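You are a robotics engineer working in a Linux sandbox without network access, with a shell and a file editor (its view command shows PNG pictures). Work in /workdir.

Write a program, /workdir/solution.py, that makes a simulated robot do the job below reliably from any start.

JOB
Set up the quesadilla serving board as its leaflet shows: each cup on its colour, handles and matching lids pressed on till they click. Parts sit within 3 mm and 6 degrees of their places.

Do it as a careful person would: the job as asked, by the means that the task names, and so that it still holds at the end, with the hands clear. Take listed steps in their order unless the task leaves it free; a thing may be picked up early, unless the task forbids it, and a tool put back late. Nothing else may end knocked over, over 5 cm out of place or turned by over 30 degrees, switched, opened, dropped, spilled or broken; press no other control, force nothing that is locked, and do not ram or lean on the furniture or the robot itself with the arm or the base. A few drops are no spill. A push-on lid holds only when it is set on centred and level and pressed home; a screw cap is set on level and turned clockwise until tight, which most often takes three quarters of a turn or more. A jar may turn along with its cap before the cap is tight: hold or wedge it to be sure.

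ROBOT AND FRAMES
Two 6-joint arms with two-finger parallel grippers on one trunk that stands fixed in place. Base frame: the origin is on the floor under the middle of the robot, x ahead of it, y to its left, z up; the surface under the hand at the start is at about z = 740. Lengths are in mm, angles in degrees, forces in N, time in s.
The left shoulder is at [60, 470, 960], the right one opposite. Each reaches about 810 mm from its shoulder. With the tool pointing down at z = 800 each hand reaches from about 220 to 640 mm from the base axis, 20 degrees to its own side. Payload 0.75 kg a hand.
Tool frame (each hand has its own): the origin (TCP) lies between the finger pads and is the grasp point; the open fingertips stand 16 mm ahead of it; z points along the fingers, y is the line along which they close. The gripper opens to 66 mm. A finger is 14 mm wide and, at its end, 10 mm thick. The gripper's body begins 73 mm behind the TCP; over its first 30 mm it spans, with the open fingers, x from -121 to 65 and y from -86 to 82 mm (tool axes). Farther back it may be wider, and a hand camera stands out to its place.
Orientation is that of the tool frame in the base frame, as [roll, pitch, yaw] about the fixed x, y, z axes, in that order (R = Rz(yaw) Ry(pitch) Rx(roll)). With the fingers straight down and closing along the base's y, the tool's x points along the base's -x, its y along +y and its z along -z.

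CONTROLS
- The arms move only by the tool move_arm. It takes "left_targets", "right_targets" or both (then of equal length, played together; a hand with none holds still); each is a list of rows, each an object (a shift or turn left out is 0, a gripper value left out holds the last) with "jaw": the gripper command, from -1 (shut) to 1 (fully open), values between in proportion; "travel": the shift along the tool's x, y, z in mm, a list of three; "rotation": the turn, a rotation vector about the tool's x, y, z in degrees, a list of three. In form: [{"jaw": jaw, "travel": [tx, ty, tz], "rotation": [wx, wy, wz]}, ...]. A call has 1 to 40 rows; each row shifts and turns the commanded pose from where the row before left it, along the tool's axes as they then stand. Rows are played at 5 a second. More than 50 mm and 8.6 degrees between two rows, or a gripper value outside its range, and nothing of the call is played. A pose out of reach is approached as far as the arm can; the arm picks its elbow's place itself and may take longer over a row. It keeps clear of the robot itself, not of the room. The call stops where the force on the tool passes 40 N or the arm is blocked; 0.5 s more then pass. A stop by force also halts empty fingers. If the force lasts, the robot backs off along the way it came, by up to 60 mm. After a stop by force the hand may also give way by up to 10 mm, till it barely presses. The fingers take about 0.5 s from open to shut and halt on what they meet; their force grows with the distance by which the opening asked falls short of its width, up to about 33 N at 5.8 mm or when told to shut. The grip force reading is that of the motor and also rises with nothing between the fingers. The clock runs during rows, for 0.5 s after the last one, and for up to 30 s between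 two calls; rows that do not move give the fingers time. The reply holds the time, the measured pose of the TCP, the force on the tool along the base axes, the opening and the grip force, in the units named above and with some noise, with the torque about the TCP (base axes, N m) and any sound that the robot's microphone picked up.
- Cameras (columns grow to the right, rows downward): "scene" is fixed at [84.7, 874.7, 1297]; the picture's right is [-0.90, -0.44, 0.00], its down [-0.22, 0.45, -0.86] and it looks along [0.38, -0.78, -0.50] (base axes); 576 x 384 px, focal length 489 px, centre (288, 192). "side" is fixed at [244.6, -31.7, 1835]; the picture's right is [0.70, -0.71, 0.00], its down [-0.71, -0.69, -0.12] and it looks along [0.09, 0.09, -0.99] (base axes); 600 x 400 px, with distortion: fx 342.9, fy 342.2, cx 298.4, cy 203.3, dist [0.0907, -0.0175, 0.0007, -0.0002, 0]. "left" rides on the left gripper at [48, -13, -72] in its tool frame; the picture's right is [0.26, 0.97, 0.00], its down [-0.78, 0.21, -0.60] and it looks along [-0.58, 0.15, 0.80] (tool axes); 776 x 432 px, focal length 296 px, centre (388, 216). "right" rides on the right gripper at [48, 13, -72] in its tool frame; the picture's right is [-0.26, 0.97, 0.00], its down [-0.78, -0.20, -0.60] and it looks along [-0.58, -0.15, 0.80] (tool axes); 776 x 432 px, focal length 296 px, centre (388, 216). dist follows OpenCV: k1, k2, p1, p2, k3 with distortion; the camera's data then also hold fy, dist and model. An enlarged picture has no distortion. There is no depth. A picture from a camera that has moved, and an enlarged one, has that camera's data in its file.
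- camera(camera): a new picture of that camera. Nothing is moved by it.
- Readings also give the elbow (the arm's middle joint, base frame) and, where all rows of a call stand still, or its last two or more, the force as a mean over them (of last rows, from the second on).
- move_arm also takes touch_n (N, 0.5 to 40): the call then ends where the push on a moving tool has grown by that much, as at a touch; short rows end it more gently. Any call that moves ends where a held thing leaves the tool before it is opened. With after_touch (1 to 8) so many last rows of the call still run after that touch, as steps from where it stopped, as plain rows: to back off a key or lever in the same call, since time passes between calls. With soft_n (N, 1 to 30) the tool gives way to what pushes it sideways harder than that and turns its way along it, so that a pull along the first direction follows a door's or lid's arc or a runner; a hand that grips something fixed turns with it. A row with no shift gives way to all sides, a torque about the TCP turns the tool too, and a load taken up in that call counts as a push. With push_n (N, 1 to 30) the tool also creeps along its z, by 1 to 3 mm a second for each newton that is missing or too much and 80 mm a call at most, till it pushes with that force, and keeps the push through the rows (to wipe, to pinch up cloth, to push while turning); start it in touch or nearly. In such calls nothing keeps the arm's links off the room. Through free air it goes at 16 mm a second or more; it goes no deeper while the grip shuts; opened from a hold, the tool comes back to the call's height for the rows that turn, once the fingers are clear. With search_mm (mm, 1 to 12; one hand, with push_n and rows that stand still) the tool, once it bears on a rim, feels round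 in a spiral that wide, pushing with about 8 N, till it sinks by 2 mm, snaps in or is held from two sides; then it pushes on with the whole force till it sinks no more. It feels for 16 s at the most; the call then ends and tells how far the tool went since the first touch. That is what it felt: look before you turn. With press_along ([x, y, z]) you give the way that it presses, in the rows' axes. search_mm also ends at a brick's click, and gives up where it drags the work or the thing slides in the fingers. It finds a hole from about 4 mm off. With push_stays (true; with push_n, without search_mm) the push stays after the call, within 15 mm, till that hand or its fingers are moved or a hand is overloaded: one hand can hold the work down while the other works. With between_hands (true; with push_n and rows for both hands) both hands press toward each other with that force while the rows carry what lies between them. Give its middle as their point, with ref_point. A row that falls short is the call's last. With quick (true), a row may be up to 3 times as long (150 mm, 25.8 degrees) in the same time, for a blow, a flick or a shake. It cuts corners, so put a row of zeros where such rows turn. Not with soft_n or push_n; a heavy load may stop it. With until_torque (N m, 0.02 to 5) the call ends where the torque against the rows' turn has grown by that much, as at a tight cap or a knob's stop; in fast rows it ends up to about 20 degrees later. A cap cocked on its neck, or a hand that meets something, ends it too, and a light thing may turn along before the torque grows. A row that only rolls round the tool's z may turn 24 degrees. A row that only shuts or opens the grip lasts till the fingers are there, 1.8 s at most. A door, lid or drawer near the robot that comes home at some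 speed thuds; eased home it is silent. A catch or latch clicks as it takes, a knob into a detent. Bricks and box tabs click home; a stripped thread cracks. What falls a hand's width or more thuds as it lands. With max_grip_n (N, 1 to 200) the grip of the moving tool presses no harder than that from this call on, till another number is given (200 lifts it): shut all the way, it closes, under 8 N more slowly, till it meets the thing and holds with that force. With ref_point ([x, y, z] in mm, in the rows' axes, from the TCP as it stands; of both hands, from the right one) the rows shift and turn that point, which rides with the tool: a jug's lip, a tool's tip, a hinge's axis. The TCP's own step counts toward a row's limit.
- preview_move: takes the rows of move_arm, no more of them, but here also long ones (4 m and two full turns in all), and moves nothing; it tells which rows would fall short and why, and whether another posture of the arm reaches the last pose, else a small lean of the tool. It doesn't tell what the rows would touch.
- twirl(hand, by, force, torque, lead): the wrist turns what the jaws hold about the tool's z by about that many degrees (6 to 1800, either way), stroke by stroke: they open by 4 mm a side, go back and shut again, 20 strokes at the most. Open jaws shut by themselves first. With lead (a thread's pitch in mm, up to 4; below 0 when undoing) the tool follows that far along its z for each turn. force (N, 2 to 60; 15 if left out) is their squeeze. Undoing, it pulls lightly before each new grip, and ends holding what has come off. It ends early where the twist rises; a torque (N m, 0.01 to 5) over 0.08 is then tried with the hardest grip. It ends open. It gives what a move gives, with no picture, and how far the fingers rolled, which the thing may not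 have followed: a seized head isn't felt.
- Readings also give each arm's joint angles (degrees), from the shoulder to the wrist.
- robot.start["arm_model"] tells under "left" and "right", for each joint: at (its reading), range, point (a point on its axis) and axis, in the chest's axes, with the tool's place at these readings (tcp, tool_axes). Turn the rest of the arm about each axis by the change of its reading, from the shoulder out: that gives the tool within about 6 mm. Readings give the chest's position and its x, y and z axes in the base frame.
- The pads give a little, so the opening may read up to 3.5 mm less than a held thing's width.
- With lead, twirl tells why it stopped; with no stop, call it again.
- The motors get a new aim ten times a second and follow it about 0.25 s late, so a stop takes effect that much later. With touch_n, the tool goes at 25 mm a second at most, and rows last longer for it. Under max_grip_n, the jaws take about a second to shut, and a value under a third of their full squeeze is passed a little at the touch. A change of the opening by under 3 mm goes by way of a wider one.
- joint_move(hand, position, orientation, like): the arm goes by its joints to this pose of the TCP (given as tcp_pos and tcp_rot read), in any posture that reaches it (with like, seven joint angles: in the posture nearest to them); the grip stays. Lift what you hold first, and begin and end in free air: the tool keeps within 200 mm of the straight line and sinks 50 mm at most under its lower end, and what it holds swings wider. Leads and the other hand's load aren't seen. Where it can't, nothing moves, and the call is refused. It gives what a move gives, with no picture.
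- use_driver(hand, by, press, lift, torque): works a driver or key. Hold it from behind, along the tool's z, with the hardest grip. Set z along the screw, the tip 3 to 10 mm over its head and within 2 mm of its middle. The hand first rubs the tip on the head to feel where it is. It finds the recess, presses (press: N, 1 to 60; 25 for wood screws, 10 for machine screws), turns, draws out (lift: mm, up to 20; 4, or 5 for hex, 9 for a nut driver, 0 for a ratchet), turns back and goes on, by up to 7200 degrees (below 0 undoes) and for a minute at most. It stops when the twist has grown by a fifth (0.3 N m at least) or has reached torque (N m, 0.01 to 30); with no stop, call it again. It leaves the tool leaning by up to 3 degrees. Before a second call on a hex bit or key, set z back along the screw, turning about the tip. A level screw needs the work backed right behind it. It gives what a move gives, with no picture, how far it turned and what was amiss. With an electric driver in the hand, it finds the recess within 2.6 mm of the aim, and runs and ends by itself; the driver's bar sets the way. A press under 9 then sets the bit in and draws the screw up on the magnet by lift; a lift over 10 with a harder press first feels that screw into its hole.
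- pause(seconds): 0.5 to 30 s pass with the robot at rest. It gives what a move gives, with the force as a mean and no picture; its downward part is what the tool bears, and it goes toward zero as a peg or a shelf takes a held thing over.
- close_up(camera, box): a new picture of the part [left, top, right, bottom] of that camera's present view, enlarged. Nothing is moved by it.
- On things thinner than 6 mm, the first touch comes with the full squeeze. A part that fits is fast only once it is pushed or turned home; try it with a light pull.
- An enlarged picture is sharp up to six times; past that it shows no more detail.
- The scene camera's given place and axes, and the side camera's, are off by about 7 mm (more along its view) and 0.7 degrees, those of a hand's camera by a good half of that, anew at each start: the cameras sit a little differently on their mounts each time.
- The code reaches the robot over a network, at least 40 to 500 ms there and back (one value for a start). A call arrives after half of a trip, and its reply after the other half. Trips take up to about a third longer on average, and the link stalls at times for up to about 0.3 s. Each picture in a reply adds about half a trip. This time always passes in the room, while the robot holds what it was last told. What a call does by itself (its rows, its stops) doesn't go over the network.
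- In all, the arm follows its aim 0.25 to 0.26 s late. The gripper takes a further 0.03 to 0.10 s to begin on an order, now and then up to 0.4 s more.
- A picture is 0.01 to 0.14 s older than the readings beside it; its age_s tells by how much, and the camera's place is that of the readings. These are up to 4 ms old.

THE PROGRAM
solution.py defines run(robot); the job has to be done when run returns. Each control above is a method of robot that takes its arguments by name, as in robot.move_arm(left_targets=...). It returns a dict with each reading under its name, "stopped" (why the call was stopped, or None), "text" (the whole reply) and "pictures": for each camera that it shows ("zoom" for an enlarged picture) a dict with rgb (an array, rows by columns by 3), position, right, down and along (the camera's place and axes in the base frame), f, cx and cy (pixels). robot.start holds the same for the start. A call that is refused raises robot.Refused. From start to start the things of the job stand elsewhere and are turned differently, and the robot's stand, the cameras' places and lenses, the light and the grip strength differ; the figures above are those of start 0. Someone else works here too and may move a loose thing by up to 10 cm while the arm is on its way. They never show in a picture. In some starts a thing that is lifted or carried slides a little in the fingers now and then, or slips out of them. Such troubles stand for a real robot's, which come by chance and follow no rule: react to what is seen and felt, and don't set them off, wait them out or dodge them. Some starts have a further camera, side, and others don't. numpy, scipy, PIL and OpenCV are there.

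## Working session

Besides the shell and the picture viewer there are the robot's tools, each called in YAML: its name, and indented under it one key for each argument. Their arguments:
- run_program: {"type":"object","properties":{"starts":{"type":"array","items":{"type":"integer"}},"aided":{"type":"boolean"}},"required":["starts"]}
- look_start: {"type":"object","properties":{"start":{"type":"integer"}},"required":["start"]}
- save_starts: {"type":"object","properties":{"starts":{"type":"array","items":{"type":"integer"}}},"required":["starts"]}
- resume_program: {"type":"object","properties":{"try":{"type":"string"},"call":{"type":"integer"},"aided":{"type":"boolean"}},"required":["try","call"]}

Start 0 reads:
time_s: 0.0
left_tcp_pos: [419.1, 306.7, 1017.2]
left_tcp_rot: [179.6, -0.5, 179.9]
left_contact_force: [0.5, -0.7, 0.1]
left_ft_torque: [0.01, -0.02, 0.0]
left_opening: 66.2
left_grip_force: 0.0
left_joint angles: [24.5, 7.5, 0.0, 88.7, -0.1, 84.4, 24.4]
left_elbow: [151.2, 428.3, 1250.7]
right_tcp_pos: [345.4, -76.0, 1004.4]
right_tcp_rot: [-179.3, -0.5, -179.9]
right_contact_force: [0.0, 0.5, -0.1]
right_ft_torque: [-0.02, -0.02, 0.0]
right_opening: 65.9
right_grip_force: 0.0
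right_joint angles: [54.1, 27.1, 0.0, 62.1, 0.0, 91.6, 53.9]
right_elbow: [169.4, -315.8, 1200.3]
chest position: [-0.0, -0.1, 959.8]
chest axes: [[1.0, 0.0, 0.0], [0.0, 1.0, 0.0], [0.0, 0.0, 1.0]]
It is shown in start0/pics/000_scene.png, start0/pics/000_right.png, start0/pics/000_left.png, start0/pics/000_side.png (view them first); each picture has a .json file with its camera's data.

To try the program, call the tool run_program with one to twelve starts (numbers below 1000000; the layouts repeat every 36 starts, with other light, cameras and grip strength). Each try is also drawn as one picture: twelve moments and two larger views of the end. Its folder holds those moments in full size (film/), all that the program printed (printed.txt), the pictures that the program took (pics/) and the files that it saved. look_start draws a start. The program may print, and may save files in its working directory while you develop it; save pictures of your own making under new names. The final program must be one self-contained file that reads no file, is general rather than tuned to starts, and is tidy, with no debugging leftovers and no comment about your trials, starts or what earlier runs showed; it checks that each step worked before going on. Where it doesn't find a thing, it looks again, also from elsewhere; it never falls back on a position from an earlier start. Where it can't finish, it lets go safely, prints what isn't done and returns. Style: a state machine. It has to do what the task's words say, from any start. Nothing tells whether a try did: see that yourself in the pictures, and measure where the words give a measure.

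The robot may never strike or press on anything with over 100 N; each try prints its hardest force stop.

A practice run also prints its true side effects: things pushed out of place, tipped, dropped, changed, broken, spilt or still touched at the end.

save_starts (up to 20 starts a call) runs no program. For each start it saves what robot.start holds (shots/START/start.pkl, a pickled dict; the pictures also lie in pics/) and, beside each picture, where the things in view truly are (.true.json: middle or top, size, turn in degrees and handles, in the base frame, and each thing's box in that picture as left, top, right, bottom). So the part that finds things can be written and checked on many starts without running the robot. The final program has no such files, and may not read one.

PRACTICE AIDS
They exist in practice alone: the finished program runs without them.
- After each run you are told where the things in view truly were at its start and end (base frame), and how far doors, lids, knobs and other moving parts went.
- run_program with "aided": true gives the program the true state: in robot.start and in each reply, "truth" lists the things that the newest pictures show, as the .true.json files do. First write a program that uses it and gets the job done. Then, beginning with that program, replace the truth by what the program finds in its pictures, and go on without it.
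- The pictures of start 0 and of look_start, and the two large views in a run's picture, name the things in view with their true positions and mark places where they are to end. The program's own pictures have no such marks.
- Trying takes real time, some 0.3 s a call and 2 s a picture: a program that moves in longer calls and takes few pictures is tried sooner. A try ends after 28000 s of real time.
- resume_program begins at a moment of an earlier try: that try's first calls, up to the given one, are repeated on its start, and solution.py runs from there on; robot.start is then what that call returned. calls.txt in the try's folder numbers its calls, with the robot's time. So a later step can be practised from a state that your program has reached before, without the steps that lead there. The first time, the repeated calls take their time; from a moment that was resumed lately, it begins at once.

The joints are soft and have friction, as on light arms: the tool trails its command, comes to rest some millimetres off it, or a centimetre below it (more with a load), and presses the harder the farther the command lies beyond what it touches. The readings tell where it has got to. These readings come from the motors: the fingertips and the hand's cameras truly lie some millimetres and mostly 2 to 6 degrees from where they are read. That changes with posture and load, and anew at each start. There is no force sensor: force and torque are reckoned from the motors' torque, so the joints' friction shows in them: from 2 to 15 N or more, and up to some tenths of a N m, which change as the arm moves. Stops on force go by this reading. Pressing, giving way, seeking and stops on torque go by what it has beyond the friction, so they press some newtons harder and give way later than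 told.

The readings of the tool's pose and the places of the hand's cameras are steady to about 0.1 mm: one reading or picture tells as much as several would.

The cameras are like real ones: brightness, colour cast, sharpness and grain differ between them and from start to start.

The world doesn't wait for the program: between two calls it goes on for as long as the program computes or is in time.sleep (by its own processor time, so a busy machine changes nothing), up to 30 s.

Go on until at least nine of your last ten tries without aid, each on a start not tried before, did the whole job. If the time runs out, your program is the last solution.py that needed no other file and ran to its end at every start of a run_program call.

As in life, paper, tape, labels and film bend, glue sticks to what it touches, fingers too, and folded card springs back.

```bash
cd /workdir; ls -laR . | head -60; nproc; free -g; python3 -c "import sys,numpy,scipy,cv2,PIL;print(sys.version,numpy.__version__,scipy.__version__,cv2.__version__,PIL.__version__)"; pip list 2>/dev/null
```

```text
.:
total 16
drwxr-xr-x  4 agent agent 4096 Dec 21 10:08 .
drwxr-xr-x 22 root  root  4096 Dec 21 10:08 ..
drwxr-xr-x  2 agent agent 4096 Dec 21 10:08 pics
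drwxr-xr-x  3 agent agent 4096 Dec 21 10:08 start0

./pics:
total 8
drwxr-xr-x 2 agent agent 4096 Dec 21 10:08 .
drwxr-xr-x 4 agent agent 4096 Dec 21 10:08 ..

./start0:
total 12
drwxr-xr-x 3 agent agent 4096 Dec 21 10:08 .
drwxr-xr-x 4 agent agent 4096 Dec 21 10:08 ..
drwxr-xr-x 2 agent agent 4096 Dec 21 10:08 pics

./start0/pics:
total 1636
drwxr-xr-x 2 agent agent   4096 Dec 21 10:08 .
drwxr-xr-x 3 agent agent   4096 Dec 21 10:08 ..
-rw-r--r-- 1 agent agent    193 Jan  1  1970 000_left.json
-rw-r--r-- 1 agent agent 466768 Jan  1  1970 000_left.png
-rw-r--r-- 1 agent agent    197 Jan  1  1970 000_right.json
-rw-r--r-- 1 agent agent 436941 Jan  1  1970 000_right.png
-rw-r--r-- 1 agent agent    196 Jan  1  1970 000_scene.json
-rw-r--r-- 1 agent agent 348800 Jan  1  1970 000_scene.png
-rw-r--r-- 1 agent agent    274 Jan  1  1970 000_side.json
-rw-r--r-- 1 agent agent 391758 Jan  1  1970 000_side.png
2
               total        used        free      shared  buff/cache   available
Mem:               3           0           3           0           0           3
Swap:              0           0           0
3.13.15 (main, Aug  5 2026, 12:25:43) [GCC 15.3.0] 2.3.5 1.16.1 4.12.0 12.3.0
```

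View /workdir/start0/pics/000_scene.png

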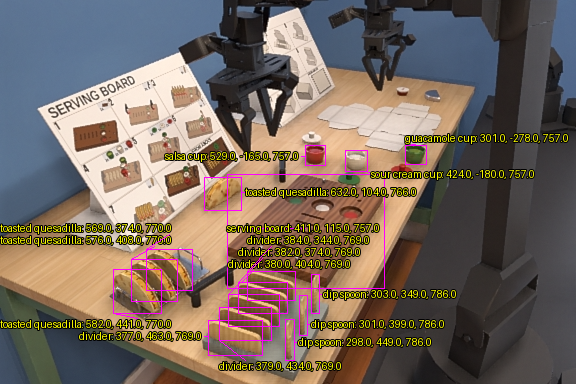

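View /workdir/start0/pics/000_right.png

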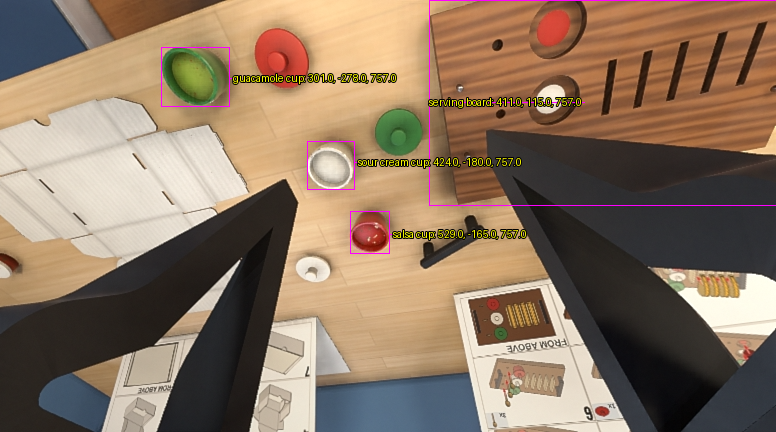

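View /workdir/start0/pics/000_left.png

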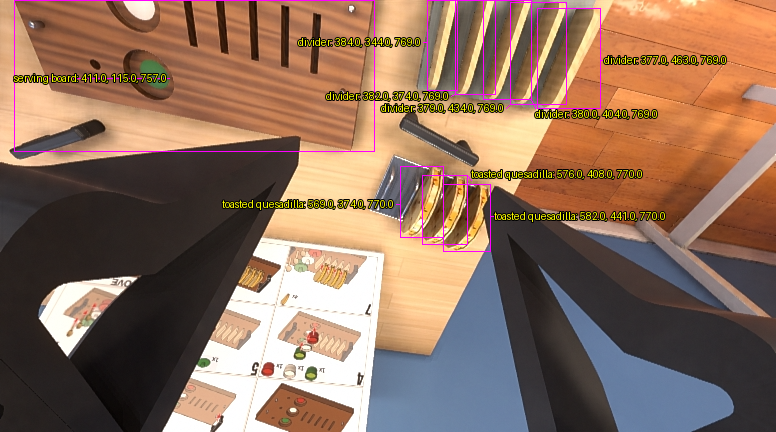

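View /workdir/start0/pics/000_side.png

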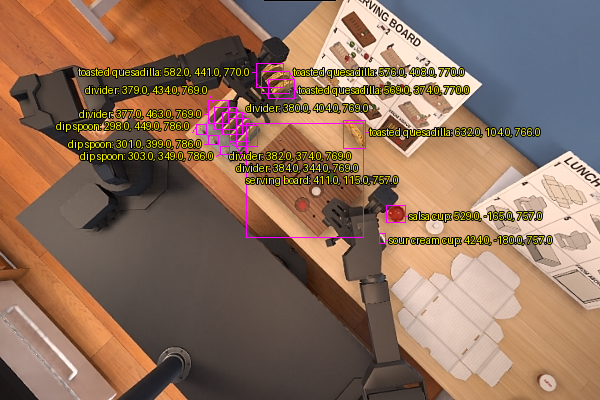

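save_starts:
  starts: [0,1,2,3,4,5,6,7,8,9,10,11,12,13,14,15,16,17,18,19]

```text
shots/0: start.pkl, pics/000_scene.true.json, pics/000_right.true.json, pics/000_left.true.json, pics/000_side.true.json
shots/1: start.pkl, pics/000_scene.true.json, pics/000_right.true.json, pics/000_left.true.json, pics/000_side.true.json
shots/2: start.pkl, pics/000_scene.true.json, pics/000_right.true.json, pics/000_left.true.json, pics/000_side.true.json
shots/3: start.pkl, pics/000_scene.true.json, pics/000_right.true.json, pics/000_left.true.json, pics/000_side.true.json
shots/4: start.pkl, pics/000_scene.true.json, pics/000_right.true.json, pics/000_left.true.json, pics/000_side.true.json
shots/5: start.pkl, pics/000_scene.true.json, pics/000_right.true.json, pics/000_left.true.json, pics/000_side.true.json
shots/6: start.pkl, pics/000_scene.true.json, pics/000_right.true.json, pics/000_left.true.json, pics/000_side.true.json
shots/7: start.pkl, pics/000_scene.true.json, pics/000_right.true.json, pics/000_left.true.json, pics/000_side.true.json
shots/8: start.pkl, pics/000_scene.true.json, pics/000_right.true.json, pics/000_left.true.json, pics/000_side.true.json
shots/9: start.pkl, pics/000_scene.true.json, pics/000_right.true.json, pics/000_left.true.json, pics/000_side.true.json
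shots/10: start.pkl, pics/000_scene.true.json, pics/000_right.true.json, pics/000_left.true.json, pics/000_side.true.json
shots/11: start.pkl, pics/000_scene.true.json, pics/000_right.true.json, pics/000_left.true.json, pics/000_side.true.json
shots/12: start.pkl, pics/000_scene.true.json, pics/000_right.true.json, pics/000_left.true.json, pics/000_side.true.json
shots/13: start.pkl, pics/000_scene.true.json, pics/000_right.true.json, pics/000_left.true.json, pics/000_side.true.json
shots/14: start.pkl, pics/000_scene.true.json, pics/000_right.true.json, pics/000_left.true.json, pics/000_side.true.json
shots/15: start.pkl, pics/000_scene.true.json, pics/000_right.true.json, pics/000_left.true.json, pics/000_side.true.json
shots/16: start.pkl, pics/000_scene.true.json, pics/000_right.true.json, pics/000_left.true.json, pics/000_side.true.json
shots/17: start.pkl, pics/000_scene.true.json, pics/000_right.true.json, pics/000_left.true.json, pics/000_side.true.json
shots/18: start.pkl, pics/000_scene.true.json, pics/000_right.true.json, pics/000_left.true.json, pics/000_side.true.json
shots/19: start.pkl, pics/000_scene.true.json, pics/000_right.true.json, pics/000_left.true.json, pics/000_side.true.json
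```

```bash
cd /workdir; cat start0/pics/*.json; ls shots shots/0 shots/0/pics; cat shots/0/pics/*scene.true.json
```

```text
{"position": [371.7, 293.5, 1090.5], "right": [-0.2545, 0.967, 0.0091], "down": [0.7822, 0.2003, 0.59], "along": [0.5686, 0.1573, -0.8074], "f": 296.0, "cx": 388.0, "cy": 216.0, "age_s": 0.142}{"position": [298.4, -62.3, 1077.0], "right": [0.2538, 0.9671, -0.0139], "down": [0.7817, -0.1967, 0.5917], "along": [0.5695, -0.161, -0.8061], "f": 296.0, "cx": 388.0, "cy": 216.0, "age_s": 0.128}{"position": [84.7, 874.7, 1297.0], "right": [-0.8966, -0.4429, 0.0], "down": [-0.2225, 0.4504, -0.8647], "along": [0.3829, -0.7753, -0.5023], "f": 489.0, "cx": 288.0, "cy": 192.0, "age_s": 0.114}{"position": [244.6, -31.7, 1835.0], "right": [0.6996, -0.7145, 0.0], "down": [-0.709, -0.6941, -0.1245], "along": [0.0889, 0.0871, -0.9922], "f": 342.9, "cx": 298.4, "cy": 203.3, "fy": 342.2, "dist": [0.0907, -0.0175, 0.0007, -0.0002, 0], "model": "radial", "age_s": 0.129}shots:
0
1
10
11
12
13
14
15
16
17
18
19
2
3
4
5
6
7
8
9

shots/0:
pics
start.pkl

shots/0/pics:
000_left.json
000_left.png
000_left.true.json
000_right.json
000_right.png
000_right.true.json
000_scene.json
000_scene.png
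000_scene.true.json
000_side.json
000_side.png
000_side.true.json
{"time_s": 0.0, "things": [{"name": "serving board", "centre": [411.0, 115.0, 757.0], "size": [320.0, 200.0, 34.0], "yaw": -90.0, "tilt": 0, "foot_top_z": [740.0, 774.0], "box": [227, 174, 384, 288]}, {"name": "divider", "centre": [377.0, 463.0, 769.0], "size": [6.0, 84.0, 46.0], "yaw": -87.0, "tilt": 0, "foot_top_z": [746.0, 792.0], "box": [208, 320, 262, 355]}, {"name": "divider", "centre": [379.0, 434.0, 769.0], "size": [6.0, 84.0, 46.0], "yaw": -87.0, "tilt": 0, "foot_top_z": [746.0, 792.0], "box": [219, 307, 271, 340]}, {"name": "divider", "centre": [380.0, 404.0, 769.0], "size": [6.0, 84.0, 46.0], "yaw": -87.0, "tilt": 0, "foot_top_z": [746.0, 792.0], "box": [228, 294, 279, 326]}, {"name": "divider", "centre": [382.0, 374.0, 769.0], "size": [6.0, 84.0, 46.0], "yaw": -87.0, "tilt": 0, "foot_top_z": [746.0, 792.0], "box": [238, 282, 287, 313]}, {"name": "divider", "centre": [384.0, 344.0, 769.0], "size": [6.0, 84.0, 46.0], "yaw": -87.0, "tilt": 0, "foot_top_z": [746.0, 792.0], "box": [247, 271, 295, 300]}, {"name": "dip spoon", "centre": [298.0, 449.0, 786.0], "size": [23.0, 8.0, 84.0], "yaw": -87.0, "tilt": 0, "foot_top_z": [744.0, 828.0], "box": [285, 319, 294, 360]}, {"name": "dip spoon", "centre": [301.0, 399.0, 786.0], "size": [23.0, 8.0, 84.0], "yaw": -87.0, "tilt": 0, "foot_top_z": [744.0, 828.0], "box": [299, 295, 307, 335]}, {"name": "dip spoon", "centre": [303.0, 349.0, 786.0], "size": [23.0, 8.0, 84.0], "yaw": -87.0, "tilt": 0, "foot_top_z": [744.0, 828.0], "box": [311, 274, 319, 313]}, {"name": "toasted quesadilla", "centre": [582.0, 441.0, 770.0], "size": [15.0, 103.0, 52.0], "yaw": -100.0, "tilt": 0, "foot_top_z": [744.0, 795.0], "box": [113, 269, 161, 313]}, {"name": "toasted quesadilla",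 "centre": [576.0, 408.0, 770.0], "size": [15.0, 103.0, 52.0], "yaw": -100.0, "tilt": 0, "foot_top_z": [744.0, 795.0], "box": [131, 259, 177, 301]}, {"name": "toasted quesadilla", "centre": [569.0, 374.0, 770.0], "size": [15.0, 103.0, 52.0], "yaw": -100.0, "tilt": 0, "foot_top_z": [744.0, 795.0], "box": [146, 249, 192, 290]}, {"name": "toasted quesadilla", "centre": [632.0, 104.0, 766.0], "size": [15.0, 103.0, 52.0], "yaw": 169.0, "tilt": 0, "foot_top_z": [740.0, 791.0], "box": [204, 177, 241, 210]}, {"name": "salsa cup", "centre": [529.0, -165.0, 757.0], "size": [52.0, 52.0, 34.0], "yaw": -138.0, "tilt": 0, "foot_top_z": [740.0, 774.0], "box": [305, 145, 325, 165]}, {"name": "sour cream cup", "centre": [424.0, -180.0, 757.0], "size": [52.0, 52.0, 34.0], "yaw": 140.0, "tilt": 0, "foot_top_z": [740.0, 774.0], "box": [345, 150, 367, 171]}, {"name": "guacamole cup", "centre": [301.0, -278.0, 757.0], "size": [52.0, 52.0, 34.0], "yaw": 14.0, "tilt": 0, "foot_top_z": [740.0, 774.0], "box": [405, 145, 426, 164]}]}
```

```bash
cd /workdir; cat > /tmp/a.py <<'E'
import pickle,json,numpy as np
s=pickle.load(open('shots/0/start.pkl','rb'))
for k,v in s.items():
    if k=='pictures':
        for c,p in v.items(): print(c,{a:(b.shape if hasattr(b,'shape') and a=='rgb' else b) for a,b in p.items()})
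    else: print(k,':',v)
for i in range(20):
    T={}
    import glob
    for f in glob.glob(f'shots/{i}/pics/*.true.json'):
        for t in json.load(open(f))['things']:
            T[(t['name'],tuple(t['centre']))]=t
    print(i, len(T), list(pickle.load(open(f'shots/{i}/start.pkl','rb'))['pictures']))
    for k in sorted(T): print('   ',k[0],k[1],T[k]['size'],T[k]['yaw'],T[k]['tilt']) if i<4 else None
E
python3 /tmp/a.py
cat > /tmp/b.py <<'E'
import cv2,numpy as np
ims=[cv2.imread(f'shots/{i}/pics/000_scene.png') for i in range(12)]
cv2.imwrite('/tmp/m.png',np.vstack([np.hstack(ims[i*3:i*3+3]) for i in range(4)]))
E
python3 /tmp/b.py
```

```text
stopped : None
text : time_s: 0.0
left_tcp_pos: [419.1, 306.7, 1017.2]
left_tcp_rot: [179.6, -0.5, 179.9]
left_contact_force: [0.5, -0.7, 0.1]
left_ft_torque: [0.01, -0.02, 0.0]
left_opening: 66.2
left_grip_force: 0.0
left_joint angles: [24.5, 7.5, 0.0, 88.7, -0.1, 84.4, 24.4]
left_elbow: [151.2, 428.3, 1250.7]
right_tcp_pos: [345.4, -76.0, 1004.4]
right_tcp_rot: [-179.3, -0.5, -179.9]
right_contact_force: [0.0, 0.5, -0.1]
right_ft_torque: [-0.02, -0.02, 0.0]
right_opening: 65.9
right_grip_force: 0.0
right_joint angles: [54.1, 27.1, 0.0, 62.1, 0.0, 91.6, 53.9]
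right_elbow: [169.4, -315.8, 1200.3]
chest position: [-0.0, -0.1, 959.8]
chest axes: [[1.0, 0.0, 0.0], [0.0, 1.0, 0.0], [0.0, 0.0, 1.0]]
time_s : 0.0
left_tcp_pos : [419.1, 306.7, 1017.2]
left_tcp_rot : [179.6, -0.5, 179.9]
left_contact_force : [0.5, -0.7, 0.1]
left_ft_torque : [0.01, -0.02, 0.0]
left_opening : 66.2
left_grip_force : 0.0
left_joint angles : [24.5, 7.5, 0.0, 88.7, -0.1, 84.4, 24.4]
left_elbow : [151.2, 428.3, 1250.7]
right_tcp_pos : [345.4, -76.0, 1004.4]
right_tcp_rot : [-179.3, -0.5, -179.9]
right_contact_force : [0.0, 0.5, -0.1]
right_ft_torque : [-0.02, -0.02, 0.0]
right_opening : 65.9
right_grip_force : 0.0
right_joint angles : [54.1, 27.1, 0.0, 62.1, 0.0, 91.6, 53.9]
right_elbow : [169.4, -315.8, 1200.3]
chest position : [-0.0, -0.1, 959.8]
chest axes : [[1.0, 0.0, 0.0], [0.0, 1.0, 0.0], [0.0, 0.0, 1.0]]
scene {'position': array([  84.7,  874.7, 1297. ]), 'right': array([-0.8966, -0.4429,  0.    ]), 'down': array([-0.2225,  0.4504, -0.8647]), 'along': array([ 0.3829, -0.7753, -0.5023]), 'f': 489.0, 'cx': 288.0, 'cy': 192.0, 'age_s': 0.114, 'rgb': (384, 576, 3)}
right {'position': array([ 298.4,  -62.3, 1077. ]), 'right': array([ 0.2538,  0.9671, -0.0139]), 'down': array([ 0.7817, -0.1967,  0.5917]), 'along': array([ 0.5695, -0.161 , -0.8061]), 'f': 296.0, 'cx': 388.0, 'cy': 216.0, 'age_s': 0.128, 'rgb': (432, 776, 3)}
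left {'position': array([ 371.7,  293.5, 1090.5]), 'right': array([-0.2545,  0.967 ,  0.0091]), 'down': array([0.7822, 0.2003, 0.59  ]), 'along': array([ 0.5686,  0.1573, -0.8074]), 'f': 296.0, 'cx': 388.0, 'cy': 216.0, 'age_s': 0.142, 'rgb': (432, 776, 3)}
side {'position': array([ 244.6,  -31.7, 1835. ]), 'right': array([ 0.6996, -0.7145,  0.    ]), 'down': array([-0.709 , -0.6941, -0.1245]), 'along': array([ 0.0889,  0.0871, -0.9922]), 'f': 342.9, 'cx': 298.4, 'cy': 203.3, 'fy': 342.2, 'dist': array([ 0.0907, -0.0175,  0.0007, -0.0002,  0.    ]), 'model': 'radial', 'age_s': 0.129, 'rgb': (400, 600, 3)}
arm_model : {'left': {'at': [24.5, 7.55, 0.0, 88.69, -0.09, 84.44, 24.4], 'range': [[-175.0, 175.0], [-104.0, 70.0], [0.0, 0.0], [2.0, 178.0], [-175.0, 175.0], [-105.0, 126.0], [-175.0, 175.0]], 'point': [[60.0, 470.0, -48.0], [60.0, 470.0, 0.0], [60.0, 470.0, 0.0], [149.6, 429.2, 289.6], [330.5, 346.8, 267.9], [421.0, 305.5, 257.0], [419.9, 306.2, 152.3]], 'axis': [[0.0, 0.0, -1.0], [0.4146, 0.91, 0.0], [0.0, 0.0, 0.0], [0.4146, 0.91, 0.0], [-0.9046, 0.4122, 0.1086], [0.4148, 0.9099, 0.0015], [0.0102, -0.0063, 0.9999]], 'slides': [False, False, False, False, False, False, False], 'tcp': [419.0, 306.8, 57.3], 'tool_axes': [[-1.0, 0.0011, 0.0094], [0.0011, 1.0, 0.0063], [-0.0094, 0.0063, -0.9999]]}, 'right': {'at': [54.08, 27.11, 0.0, 62.13, 0.02, 91.64, 53.89], 'range': [[-175.0, 175.0], [-104.0, 70.0], [0.0, 0.0], [2.0, 178.0], [-175.0, 175.0], [-105.0, 126.0], [-175.0, 175.0]], 'point': [[60.0, -470.0, -48.1], [60.0, -470.0, 0.0], [60.0, -470.0, 0.0], [171.3, -316.4, 239.9], [288.6, -154.4, 242.6], [347.3, -73.5, 243.9], [346.3, -74.7, 139.2]], 'axis': [[0.0, 0.0, 1.0], [-0.8098, 0.5867, 0.0], [0.0, 0.0, 0.0], [-0.8098, 0.5867, 0.0], [0.5866, 0.8097, 0.0133], [-0.8098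, 0.5867, 0.0004], [-0.0094, -0.0122, -0.9999]], 'slides': [False, False, False, False, False, False, False], 'tcp': [345.5, -75.9, 44.2], 'tool_axes': [[-1.0, -0.0025, 0.0086], [-0.0026, 0.9999, -0.0122], [-0.0086, -0.0122, -0.9999]]}}
0 16 ['scene', 'right', 'left', 'side']
    dip spoon (298.0, 449.0, 786.0) [23.0, 8.0, 84.0] -87.0 0
    dip spoon (301.0, 399.0, 786.0) [23.0, 8.0, 84.0] -87.0 0
    dip spoon (303.0, 349.0, 786.0) [23.0, 8.0, 84.0] -87.0 0
    divider (377.0, 463.0, 769.0) [6.0, 84.0, 46.0] -87.0 0
    divider (379.0, 434.0, 769.0) [6.0, 84.0, 46.0] -87.0 0
    divider (380.0, 404.0, 769.0) [6.0, 84.0, 46.0] -87.0 0
    divider (382.0, 374.0, 769.0) [6.0, 84.0, 46.0] -87.0 0
    divider (384.0, 344.0, 769.0) [6.0, 84.0, 46.0] -87.0 0
    guacamole cup (301.0, -278.0, 757.0) [52.0, 52.0, 34.0] 14.0 0
    salsa cup (529.0, -165.0, 757.0) [52.0, 52.0, 34.0] -138.0 0
    serving board (411.0, 115.0, 757.0) [320.0, 200.0, 34.0] -90.0 0
    sour cream cup (424.0, -180.0, 757.0) [52.0, 52.0, 34.0] 140.0 0
    toasted quesadilla (569.0, 374.0, 770.0) [15.0, 103.0, 52.0] -100.0 0
    toasted quesadilla (576.0, 408.0, 770.0) [15.0, 103.0, 52.0] -100.0 0
    toasted quesadilla (582.0, 441.0, 770.0) [15.0, 103.0, 52.0] -100.0 0
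    toasted quesadilla (632.0, 104.0, 766.0) [15.0, 103.0, 52.0] 169.0 0
1 16 ['scene', 'right', 'left', 'side']
    dip spoon (289.0, 244.0, 786.0) [23.0, 8.0, 84.0] -83.0 0
    dip spoon (295.0, 194.0, 786.0) [23.0, 8.0, 84.0] -83.0 0
    dip spoon (301.0, 144.0, 786.0) [23.0, 8.0, 84.0] -83.0 0
    divider (367.0, 263.0, 769.0) [6.0, 84.0, 46.0] -83.0 0
    divider (371.0, 233.0, 769.0) [6.0, 84.0, 46.0] -83.0 0
    divider (374.0, 204.0, 769.0) [6.0, 84.0, 46.0] -83.0 0
    divider (378.0, 174.0, 769.0) [6.0, 84.0, 46.0] -83.0 0
    divider (381.0, 144.0, 769.0) [6.0, 84.0, 46.0] -83.0 0
    guacamole cup (453.0, -311.0, 757.0) [52.0, 52.0, 34.0] -36.0 0
    salsa cup (466.0, -403.0, 757.0) [52.0, 52.0, 34.0] -32.0 0
    serving board (389.0, -75.0, 757.0) [320.0, 200.0, 34.0] -86.0 0
    sour cream cup (591.0, -103.0, 757.0) [52.0, 52.0, 34.0] 26.0 0
    toasted quesadilla (465.0, 224.0, 766.0) [15.0, 103.0, 52.0] 0.0 0
    toasted quesadilla (554.0, 148.0, 770.0) [15.0, 103.0, 52.0] -93.0 0
    toasted quesadilla (556.0, 182.0, 770.0) [15.0, 103.0, 52.0] -93.0 0
    toasted quesadilla (591.0, 87.0, 766.0) [15.0, 103.0, 52.0] 87.0 0
2 16 ['scene', 'right', 'left', 'side']
    dip spoon (303.0, 236.0, 786.0) [23.0, 8.0, 84.0] -81.0 0
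    dip spoon (311.0, 187.0, 786.0) [23.0, 8.0, 84.0] -81.0 0
    dip spoon (319.0, 137.0, 786.0) [23.0, 8.0, 84.0] -81.0 0
    divider (381.0, 258.0, 769.0) [6.0, 84.0, 46.0] -81.0 0
    divider (385.0, 229.0, 769.0) [6.0, 84.0, 46.0] -81.0 0
    divider (390.0, 199.0, 769.0) [6.0, 84.0, 46.0] -81.0 0
    divider (395.0, 169.0, 769.0) [6.0, 84.0, 46.0] -81.0 0
    divider (399.0, 140.0, 769.0) [6.0, 84.0, 46.0] -81.0 0
    guacamole cup (501.0, -520.0, 757.0) [52.0, 52.0, 34.0] 111.0 0
    salsa cup (420.0, -402.0, 757.0) [52.0, 52.0, 34.0] 147.0 0
    serving board (381.0, -93.0, 757.0) [320.0, 200.0, 34.0] -88.0 0
    sour cream cup (699.0, -348.0, 757.0) [52.0, 52.0, 34.0] 46.0 0
    toasted quesadilla (496.0, 162.0, 766.0) [15.0, 103.0, 52.0] 4.0 0
    toasted quesadilla (528.0, -11.0, 766.0) [15.0, 103.0, 52.0] 1.0 0
    toasted quesadilla (581.0, 118.0, 770.0) [15.0, 103.0, 52.0] -93.0 0
    toasted quesadilla (586.0, 220.0, 770.0) [15.0, 103.0, 52.0] -93.0 0
3 16 ['scene', 'right', 'left', 'side']
    dip spoon (313.0, 236.0, 786.0) [23.0, 8.0, 84.0] -87.0 0
    dip spoon (316.0, 186.0, 786.0) [23.0, 8.0, 84.0] -87.0 0
    dip spoon (319.0, 136.0, 786.0) [23.0, 8.0, 84.0] -87.0 0
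    divider (392.0, 251.0, 769.0) [6.0, 84.0, 46.0] -87.0 0
    divider (394.0, 221.0, 769.0) [6.0, 84.0, 46.0] -87.0 0
    divider (396.0, 191.0, 769.0) [6.0, 84.0, 46.0] -87.0 0
    divider (397.0, 161.0, 769.0) [6.0, 84.0, 46.0] -87.0 0
    divider (399.0, 131.0, 769.0) [6.0, 84.0, 46.0] -87.0 0
    guacamole cup (305.0, -281.0, 757.0) [52.0, 52.0, 34.0] -7.0 0
    salsa cup (459.0, -341.0, 757.0) [52.0, 52.0, 34.0] 105.0 0
    serving board (395.0, -80.0, 757.0) [320.0, 200.0, 34.0] -90.0 0
    sour cream cup (595.0, -172.0, 757.0) [52.0, 52.0, 34.0] -111.0 0
    toasted quesadilla (515.0, 173.0, 770.0) [15.0, 103.0, 52.0] -95.0 0
    toasted quesadilla (570.0, -40.0, 766.0) [15.0, 103.0, 52.0] -28.0 0
    toasted quesadilla (587.0, 60.0, 766.0) [15.0, 103.0, 52.0] -62.0 0
    toasted quesadilla (663.0, 225.0, 766.0) [15.0, 103.0, 52.0] -140.0 0
4 16 ['scene', 'right', 'left', 'side']
5 16 ['scene', 'right', 'left', 'side']
6 16 ['scene', 'right', 'left', 'side']
7 16 ['scene', 'right', 'left', 'side']
8 16 ['scene', 'right', 'left', 'side']
9 16 ['scene', 'right', 'left', 'side']
10 16 ['scene', 'right', 'left', 'side']
11 16 ['scene', 'right', 'left', 'side']
12 16 ['scene', 'right', 'left', 'side']
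13 16 ['scene', 'right', 'left', 'side']
14 16 ['scene', 'right', 'left', 'side']
15 16 ['scene', 'right', 'left', 'side']
16 16 ['scene', 'right', 'left', 'side']
17 16 ['scene', 'right', 'left', 'side']
18 16 ['scene', 'right', 'left', 'side']
19 16 ['scene', 'right', 'left', 'side']
```

View /tmp/m.png

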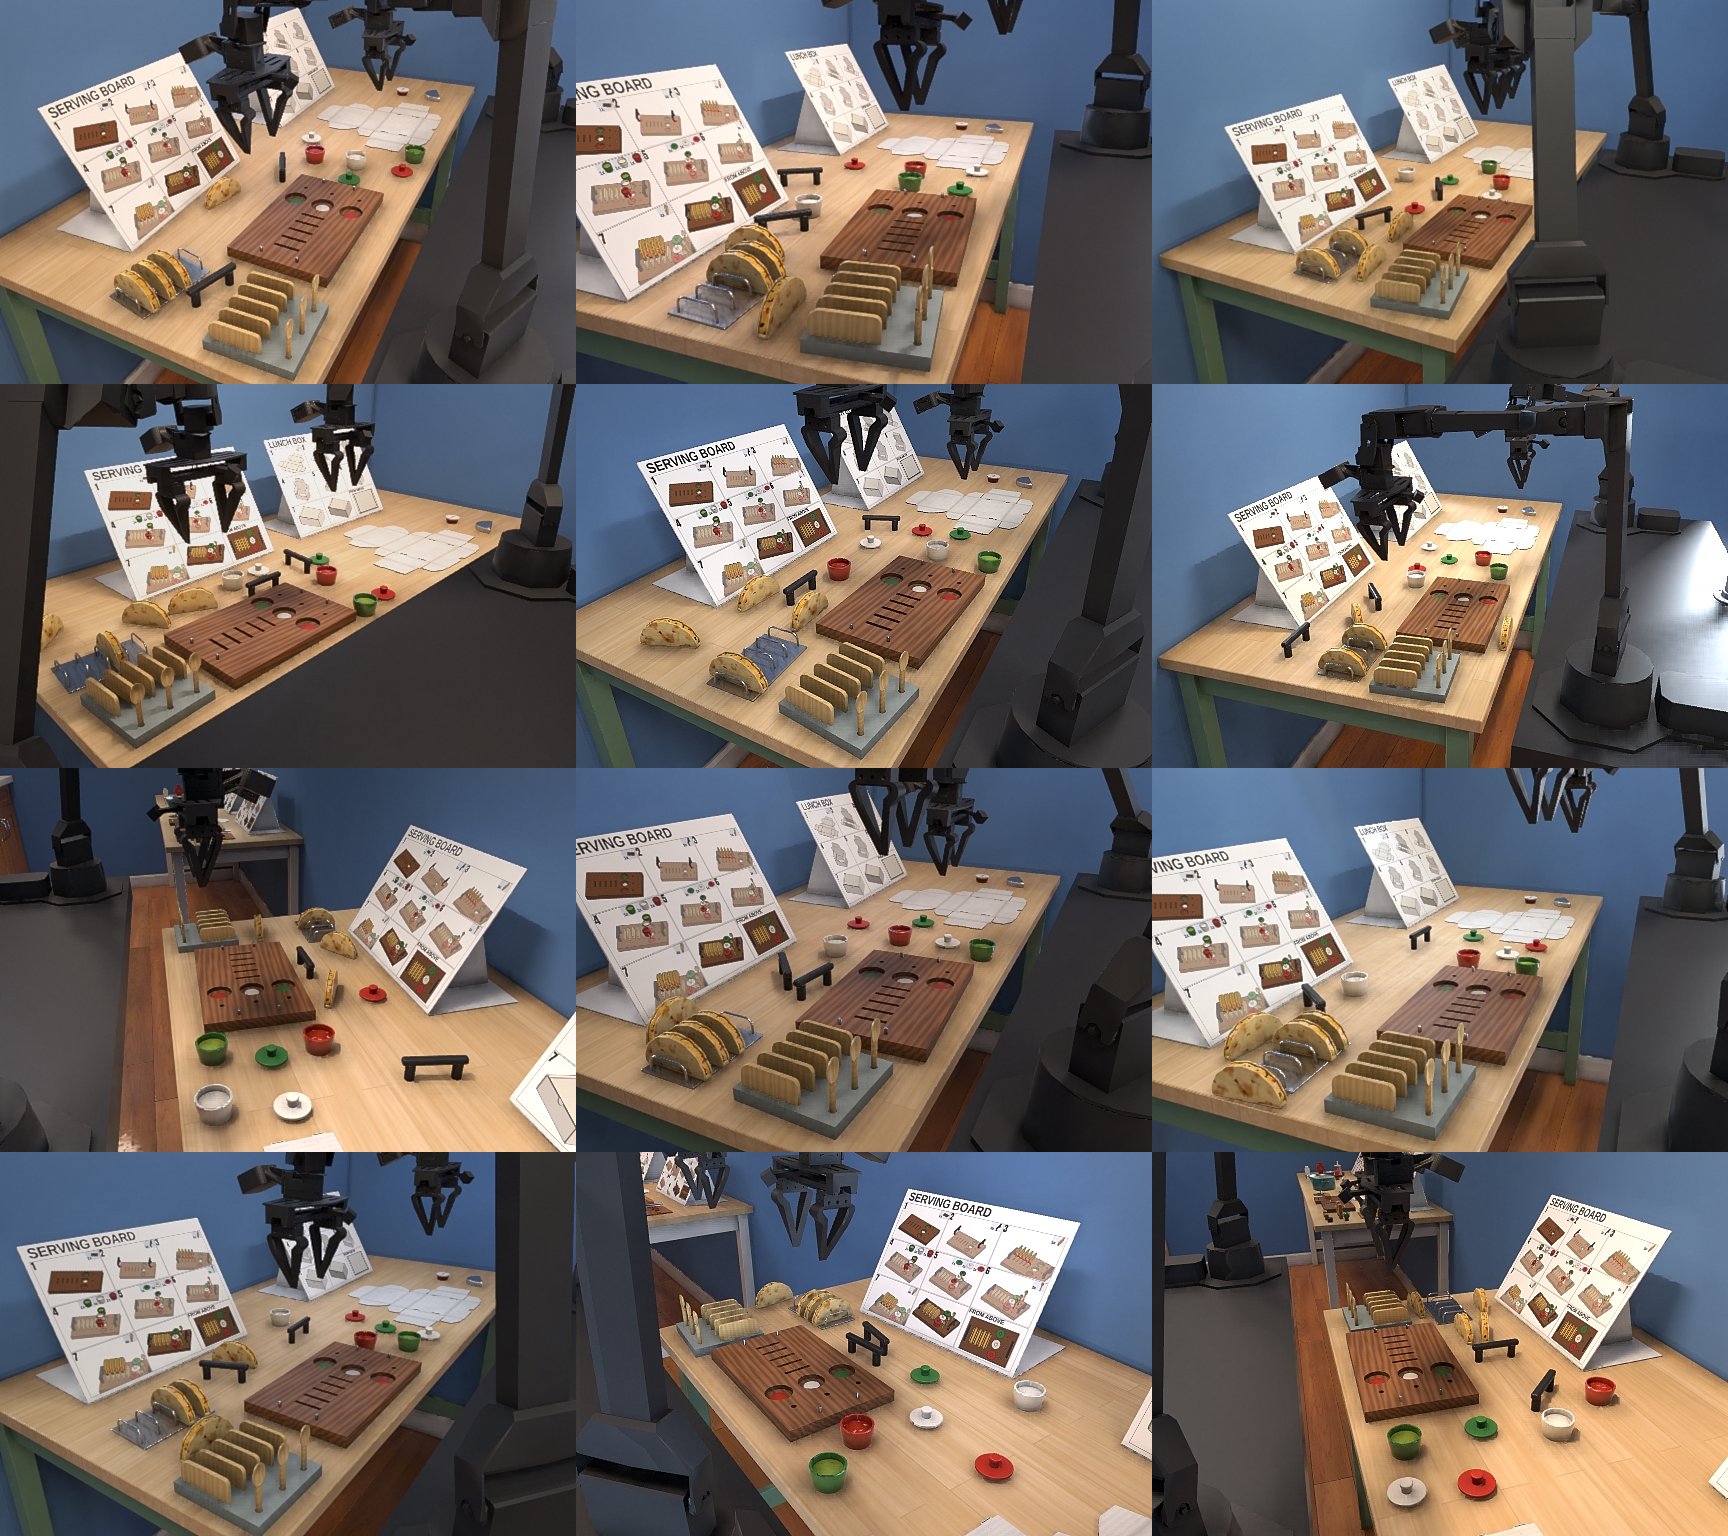

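```bash
cd /workdir; cat > solution.py <<'E'
import numpy as np, pickle
def run(robot):
    print(robot.start.get('truth'))
    r=robot.close_up(camera='scene',box=[50,35,280,230])
    print(r['text'], {k:(v if k!='rgb' else v.shape) for k,v in r['pictures']['zoom'].items()})
    for b in ([60,60,160,125],[130,50,230,115],[70,110,170,175],[140,100,240,165],[80,160,180,225],[160,130,265,200],[240,170,430,290],[190,255,350,365],[60,190,260,320],[250,120,440,200]):
        r=robot.close_up(camera='scene',box=b)
        print(r['time_s'] if 'time_s' in r else r.keys(), r['pictures']['zoom']['rgb'].shape, r['pictures']['zoom']['f'])
E
```

```text
(no output)
```

run_program:
  starts: [4]
  aided: true

```text
start 4: the program ran to its end; ended at 6 s after 11 calls; force stops 0; side effects: none; picture: runs/002_start4/film.png
truly, at the start (base frame, mm): serving board middle [386.0, 115.0, 757.0], turned -92.0 degrees; divider middle [382.0, 452.0, 769.0], turned -97.0 degrees; divider middle [378.0, 423.0, 769.0], turned -97.0 degrees; divider middle [375.0, 393.0, 769.0], turned -97.0 degrees; divider middle [371.0, 363.0, 769.0], turned -97.0 degrees; divider middle [367.0, 333.0, 769.0], turned -97.0 degrees; dip spoon middle [302.0, 453.0, 786.0], turned -97.0 degrees; dip spoon middle [295.0, 403.0, 786.0], turned -97.0 degrees; dip spoon middle [289.0, 353.0, 786.0], turned -97.0 degrees; toasted quesadilla middle [523.0, 439.0, 770.0], turned -88.0 degrees; toasted quesadilla middle [696.0, 416.0, 766.0], turned 111.0 degrees; toasted quesadilla middle [531.0, 234.0, 766.0], turned 179.0 degrees; toasted quesadilla middle [656.0, 228.0, 766.0], turned -7.0 degrees; salsa cup middle [569.0, 66.0, 757.0], turned 132.0 degrees; sour cream cup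 middle [418.0, -124.0, 757.0], turned 50.0 degrees; guacamole cup middle [295.0, -120.0, 757.0], turned 125.0 degrees
truly, at the end (base frame, mm): serving board middle [386.0, 115.0, 757.0], turned -92.0 degrees; divider middle [382.0, 452.0, 769.0], turned -97.0 degrees; divider middle [378.0, 423.0, 769.0], turned -97.0 degrees; divider middle [375.0, 393.0, 769.0], turned -97.0 degrees; divider middle [371.0, 363.0, 769.0], turned -97.0 degrees; divider middle [367.0, 333.0, 769.0], turned -97.0 degrees; dip spoon middle [302.0, 453.0, 786.0], turned -97.0 degrees; dip spoon middle [295.0, 403.0, 786.0], turned -97.0 degrees; dip spoon middle [289.0, 353.0, 786.0], turned -97.0 degrees; toasted quesadilla middle [523.0, 439.0, 770.0], turned -88.0 degrees; toasted quesadilla middle [696.0, 416.0, 766.0], turned 111.0 degrees; toasted quesadilla middle [531.0, 234.0, 766.0], turned 179.0 degrees; toasted quesadilla middle [656.0, 228.0, 766.0], turned -7.0 degrees; salsa cup middle [569.0, 66.0, 757.0], turned 132.0 degrees; sour cream cup middle [418.0, -124.0, 757.0], turned 50.0 degrees; guacamole cup middle [295.0, -120.0, 757.0], turned 125.0 degrees
23.0, 439.0, 770.0], 'size': [15.0, 103.0, 52.0], 'yaw': -88.0, 'tilt': 0, 'foot_top_z': [744.0, 795.0]}, {'name': 'toasted quesadilla', 'centre': [696.0, 416.0, 766.0], 'size': [15.0, 103.0, 52.0], 'yaw': 111.0, 'tilt': 0, 'foot_top_z': [740.0, 791.0]}, {'name': 'toasted quesadilla', 'centre': [531.0, 234.0, 766.0], 'size': [15.0, 103.0, 52.0], 'yaw': 179.0, 'tilt': 0, 'foot_top_z': [740.0, 791.0]}, {'name': 'toasted quesadilla', 'centre': [656.0, 228.0, 766.0], 'size': [15.0, 103.0, 52.0], 'yaw': -7.0, 'tilt': 0, 'foot_top_z': [740.0, 791.0]}, {'name': 'salsa cup', 'centre': [569.0, 66.0, 757.0], 'size': [52.0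, 52.0, 34.0], 'yaw': 132.0, 'tilt': 0, 'foot_top_z': [740.0, 774.0]}, {'name': 'sour cream cup', 'centre': [418.0, -124.0, 757.0], 'size': [52.0, 52.0, 34.0], 'yaw': 50.0, 'tilt': 0, 'foot_top_z': [740.0, 774.0]}, {'name': 'guacamole cup', 'centre': [295.0, -120.0, 757.0], 'size': [52.0, 52.0, 34.0], 'yaw': 125.0, 'tilt': 0, 'foot_top_z': [740.0, 774.0]}]
1.97 times; it has an f, cx and cy of its own {'position': array([  77.1,  846.7, 1245.6]), 'right': array([-0.8772, -0.4802,  0.    ]), 'down': array([-0.2253,  0.4115, -0.8831]), 'along': array([ 0.4241, -0.7746, -0.4691]), 'f': 957.4, 'cx': 530.2, 'cy': 309.2, 'age_s': 0.085, 'rgb': (384, 576, 3)}
dict_keys(['stopped', 'text', '5.76 times; it has an f, cx and cy of its own', 'truth', 'pictures']) (384, 576, 3) 2800.3
dict_keys(['stopped', 'text', '5.76 times; it has an f, cx and cy of its own', 'truth', 'pictures']) (384, 576, 3) 2800.3
dict_keys(['stopped', 'text', '5.76 times; it has an f, cx and cy of its own', 'truth', 'pictures']) (384, 576, 3) 2800.3
dict_keys(['stopped', 'text', '5.76 times; it has an f, cx and cy of its own', 'truth', 'pictures']) (384, 576, 3) 2800.3
dict_keys(['stopped', 'text', '5.76 times; it has an f, cx and cy of its own', 'truth', 'pictures']) (384, 576, 3) 2800.3
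dict_keys(['stopped', 'text', '5.49 times; it has an f, cx and cy of its own', 'truth', 'pictures']) (384, 576, 3) 2666.9
dict_keys(['stopped', 'text', '3.03 times; it has an f, cx and cy of its own', 'truth', 'pictures']) (384, 576, 3) 1473.8
dict_keys(['stopped', 'text', '3.49 times; it has an f, cx and cy of its own', 'truth', 'pictures']) (384, 576, 3) 1697.1
dict_keys(['stopped', 'text', '2.88 times; it has an f, cx and cy of its own', 'truth', 'pictures']) (384, 576, 3) 1400.1
dict_keys(['stopped', 'text', '3.03 times; it has an f, cx and cy of its own', 'truth', 'pictures']) (384, 576, 3) 1473.8
```

```bash
cd /workdir; ls -R runs/002_start4 | head -60; cat runs/002_start4/calls.txt; cat > /tmp/mont.py <<'E'
import cv2,numpy as np,sys
out=sys.argv[1]; cols=int(sys.argv[2]); fs=sys.argv[3:]
ims=[cv2.imread(f) for f in fs]
h=max(i.shape[0] for i in ims); w=max(i.shape[1] for i in ims)
ims2=[]
for i,f in zip(ims,fs):
    c=np.zeros((h,w,3),np.uint8); c[:i.shape[0],:i.shape[1]]=i
    cv2.putText(c,f.split('/')[-1][:28],(3,12),0,0.42,(0,255,255),1); ims2.append(c)
while len(ims2)%cols: ims2.append(np.zeros((h,w,3),np.uint8))
cv2.imwrite(out,np.vstack([np.hstack(ims2[i:i+cols]) for i in range(0,len(ims2),cols)]))
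E
mkdir -p tools; cp /tmp/mont.py tools/; python3 tools/mont.py /tmp/m.png 3 runs/002_start4/pics/*zoom*.png
```

```text
runs/002_start4:
calls.txt
film
film.png
pics
printed.txt
solution.py

runs/002_start4/film:
00_0s.png
01_0s.png
02_0s.png
03_5s.png
04_5s.png
05_5s.png
06_5s.png
07_5s.png
08_5s.png
09_6s.png
10_6s.png
11_6s.png

runs/002_start4/pics:
000_left.json
000_left.png
000_right.json
000_right.png
000_scene.json
000_scene.png
000_side.json
000_side.png
001_zoom.json
001_zoom.png
002_zoom.json
002_zoom.png
003_zoom.json
003_zoom.png
004_zoom.json
004_zoom.png
005_zoom.json
005_zoom.png
006_zoom.json
006_zoom.png
007_zoom.json
007_zoom.png
008_zoom.json
008_zoom.png
009_zoom.json
009_zoom.png
010_zoom.json
010_zoom.png
012_zoom.json
012_zoom.png
1 0.3 s close_up
2 0.8 s close_up
3 1.3 s close_up
4 1.9 s close_up
5 2.4 s close_up
6 2.9 s close_up
7 3.4 s close_up
8 4.0 s close_up
9 4.5 s close_up
10 5.0 s close_up
11 5.5 s close_up
```

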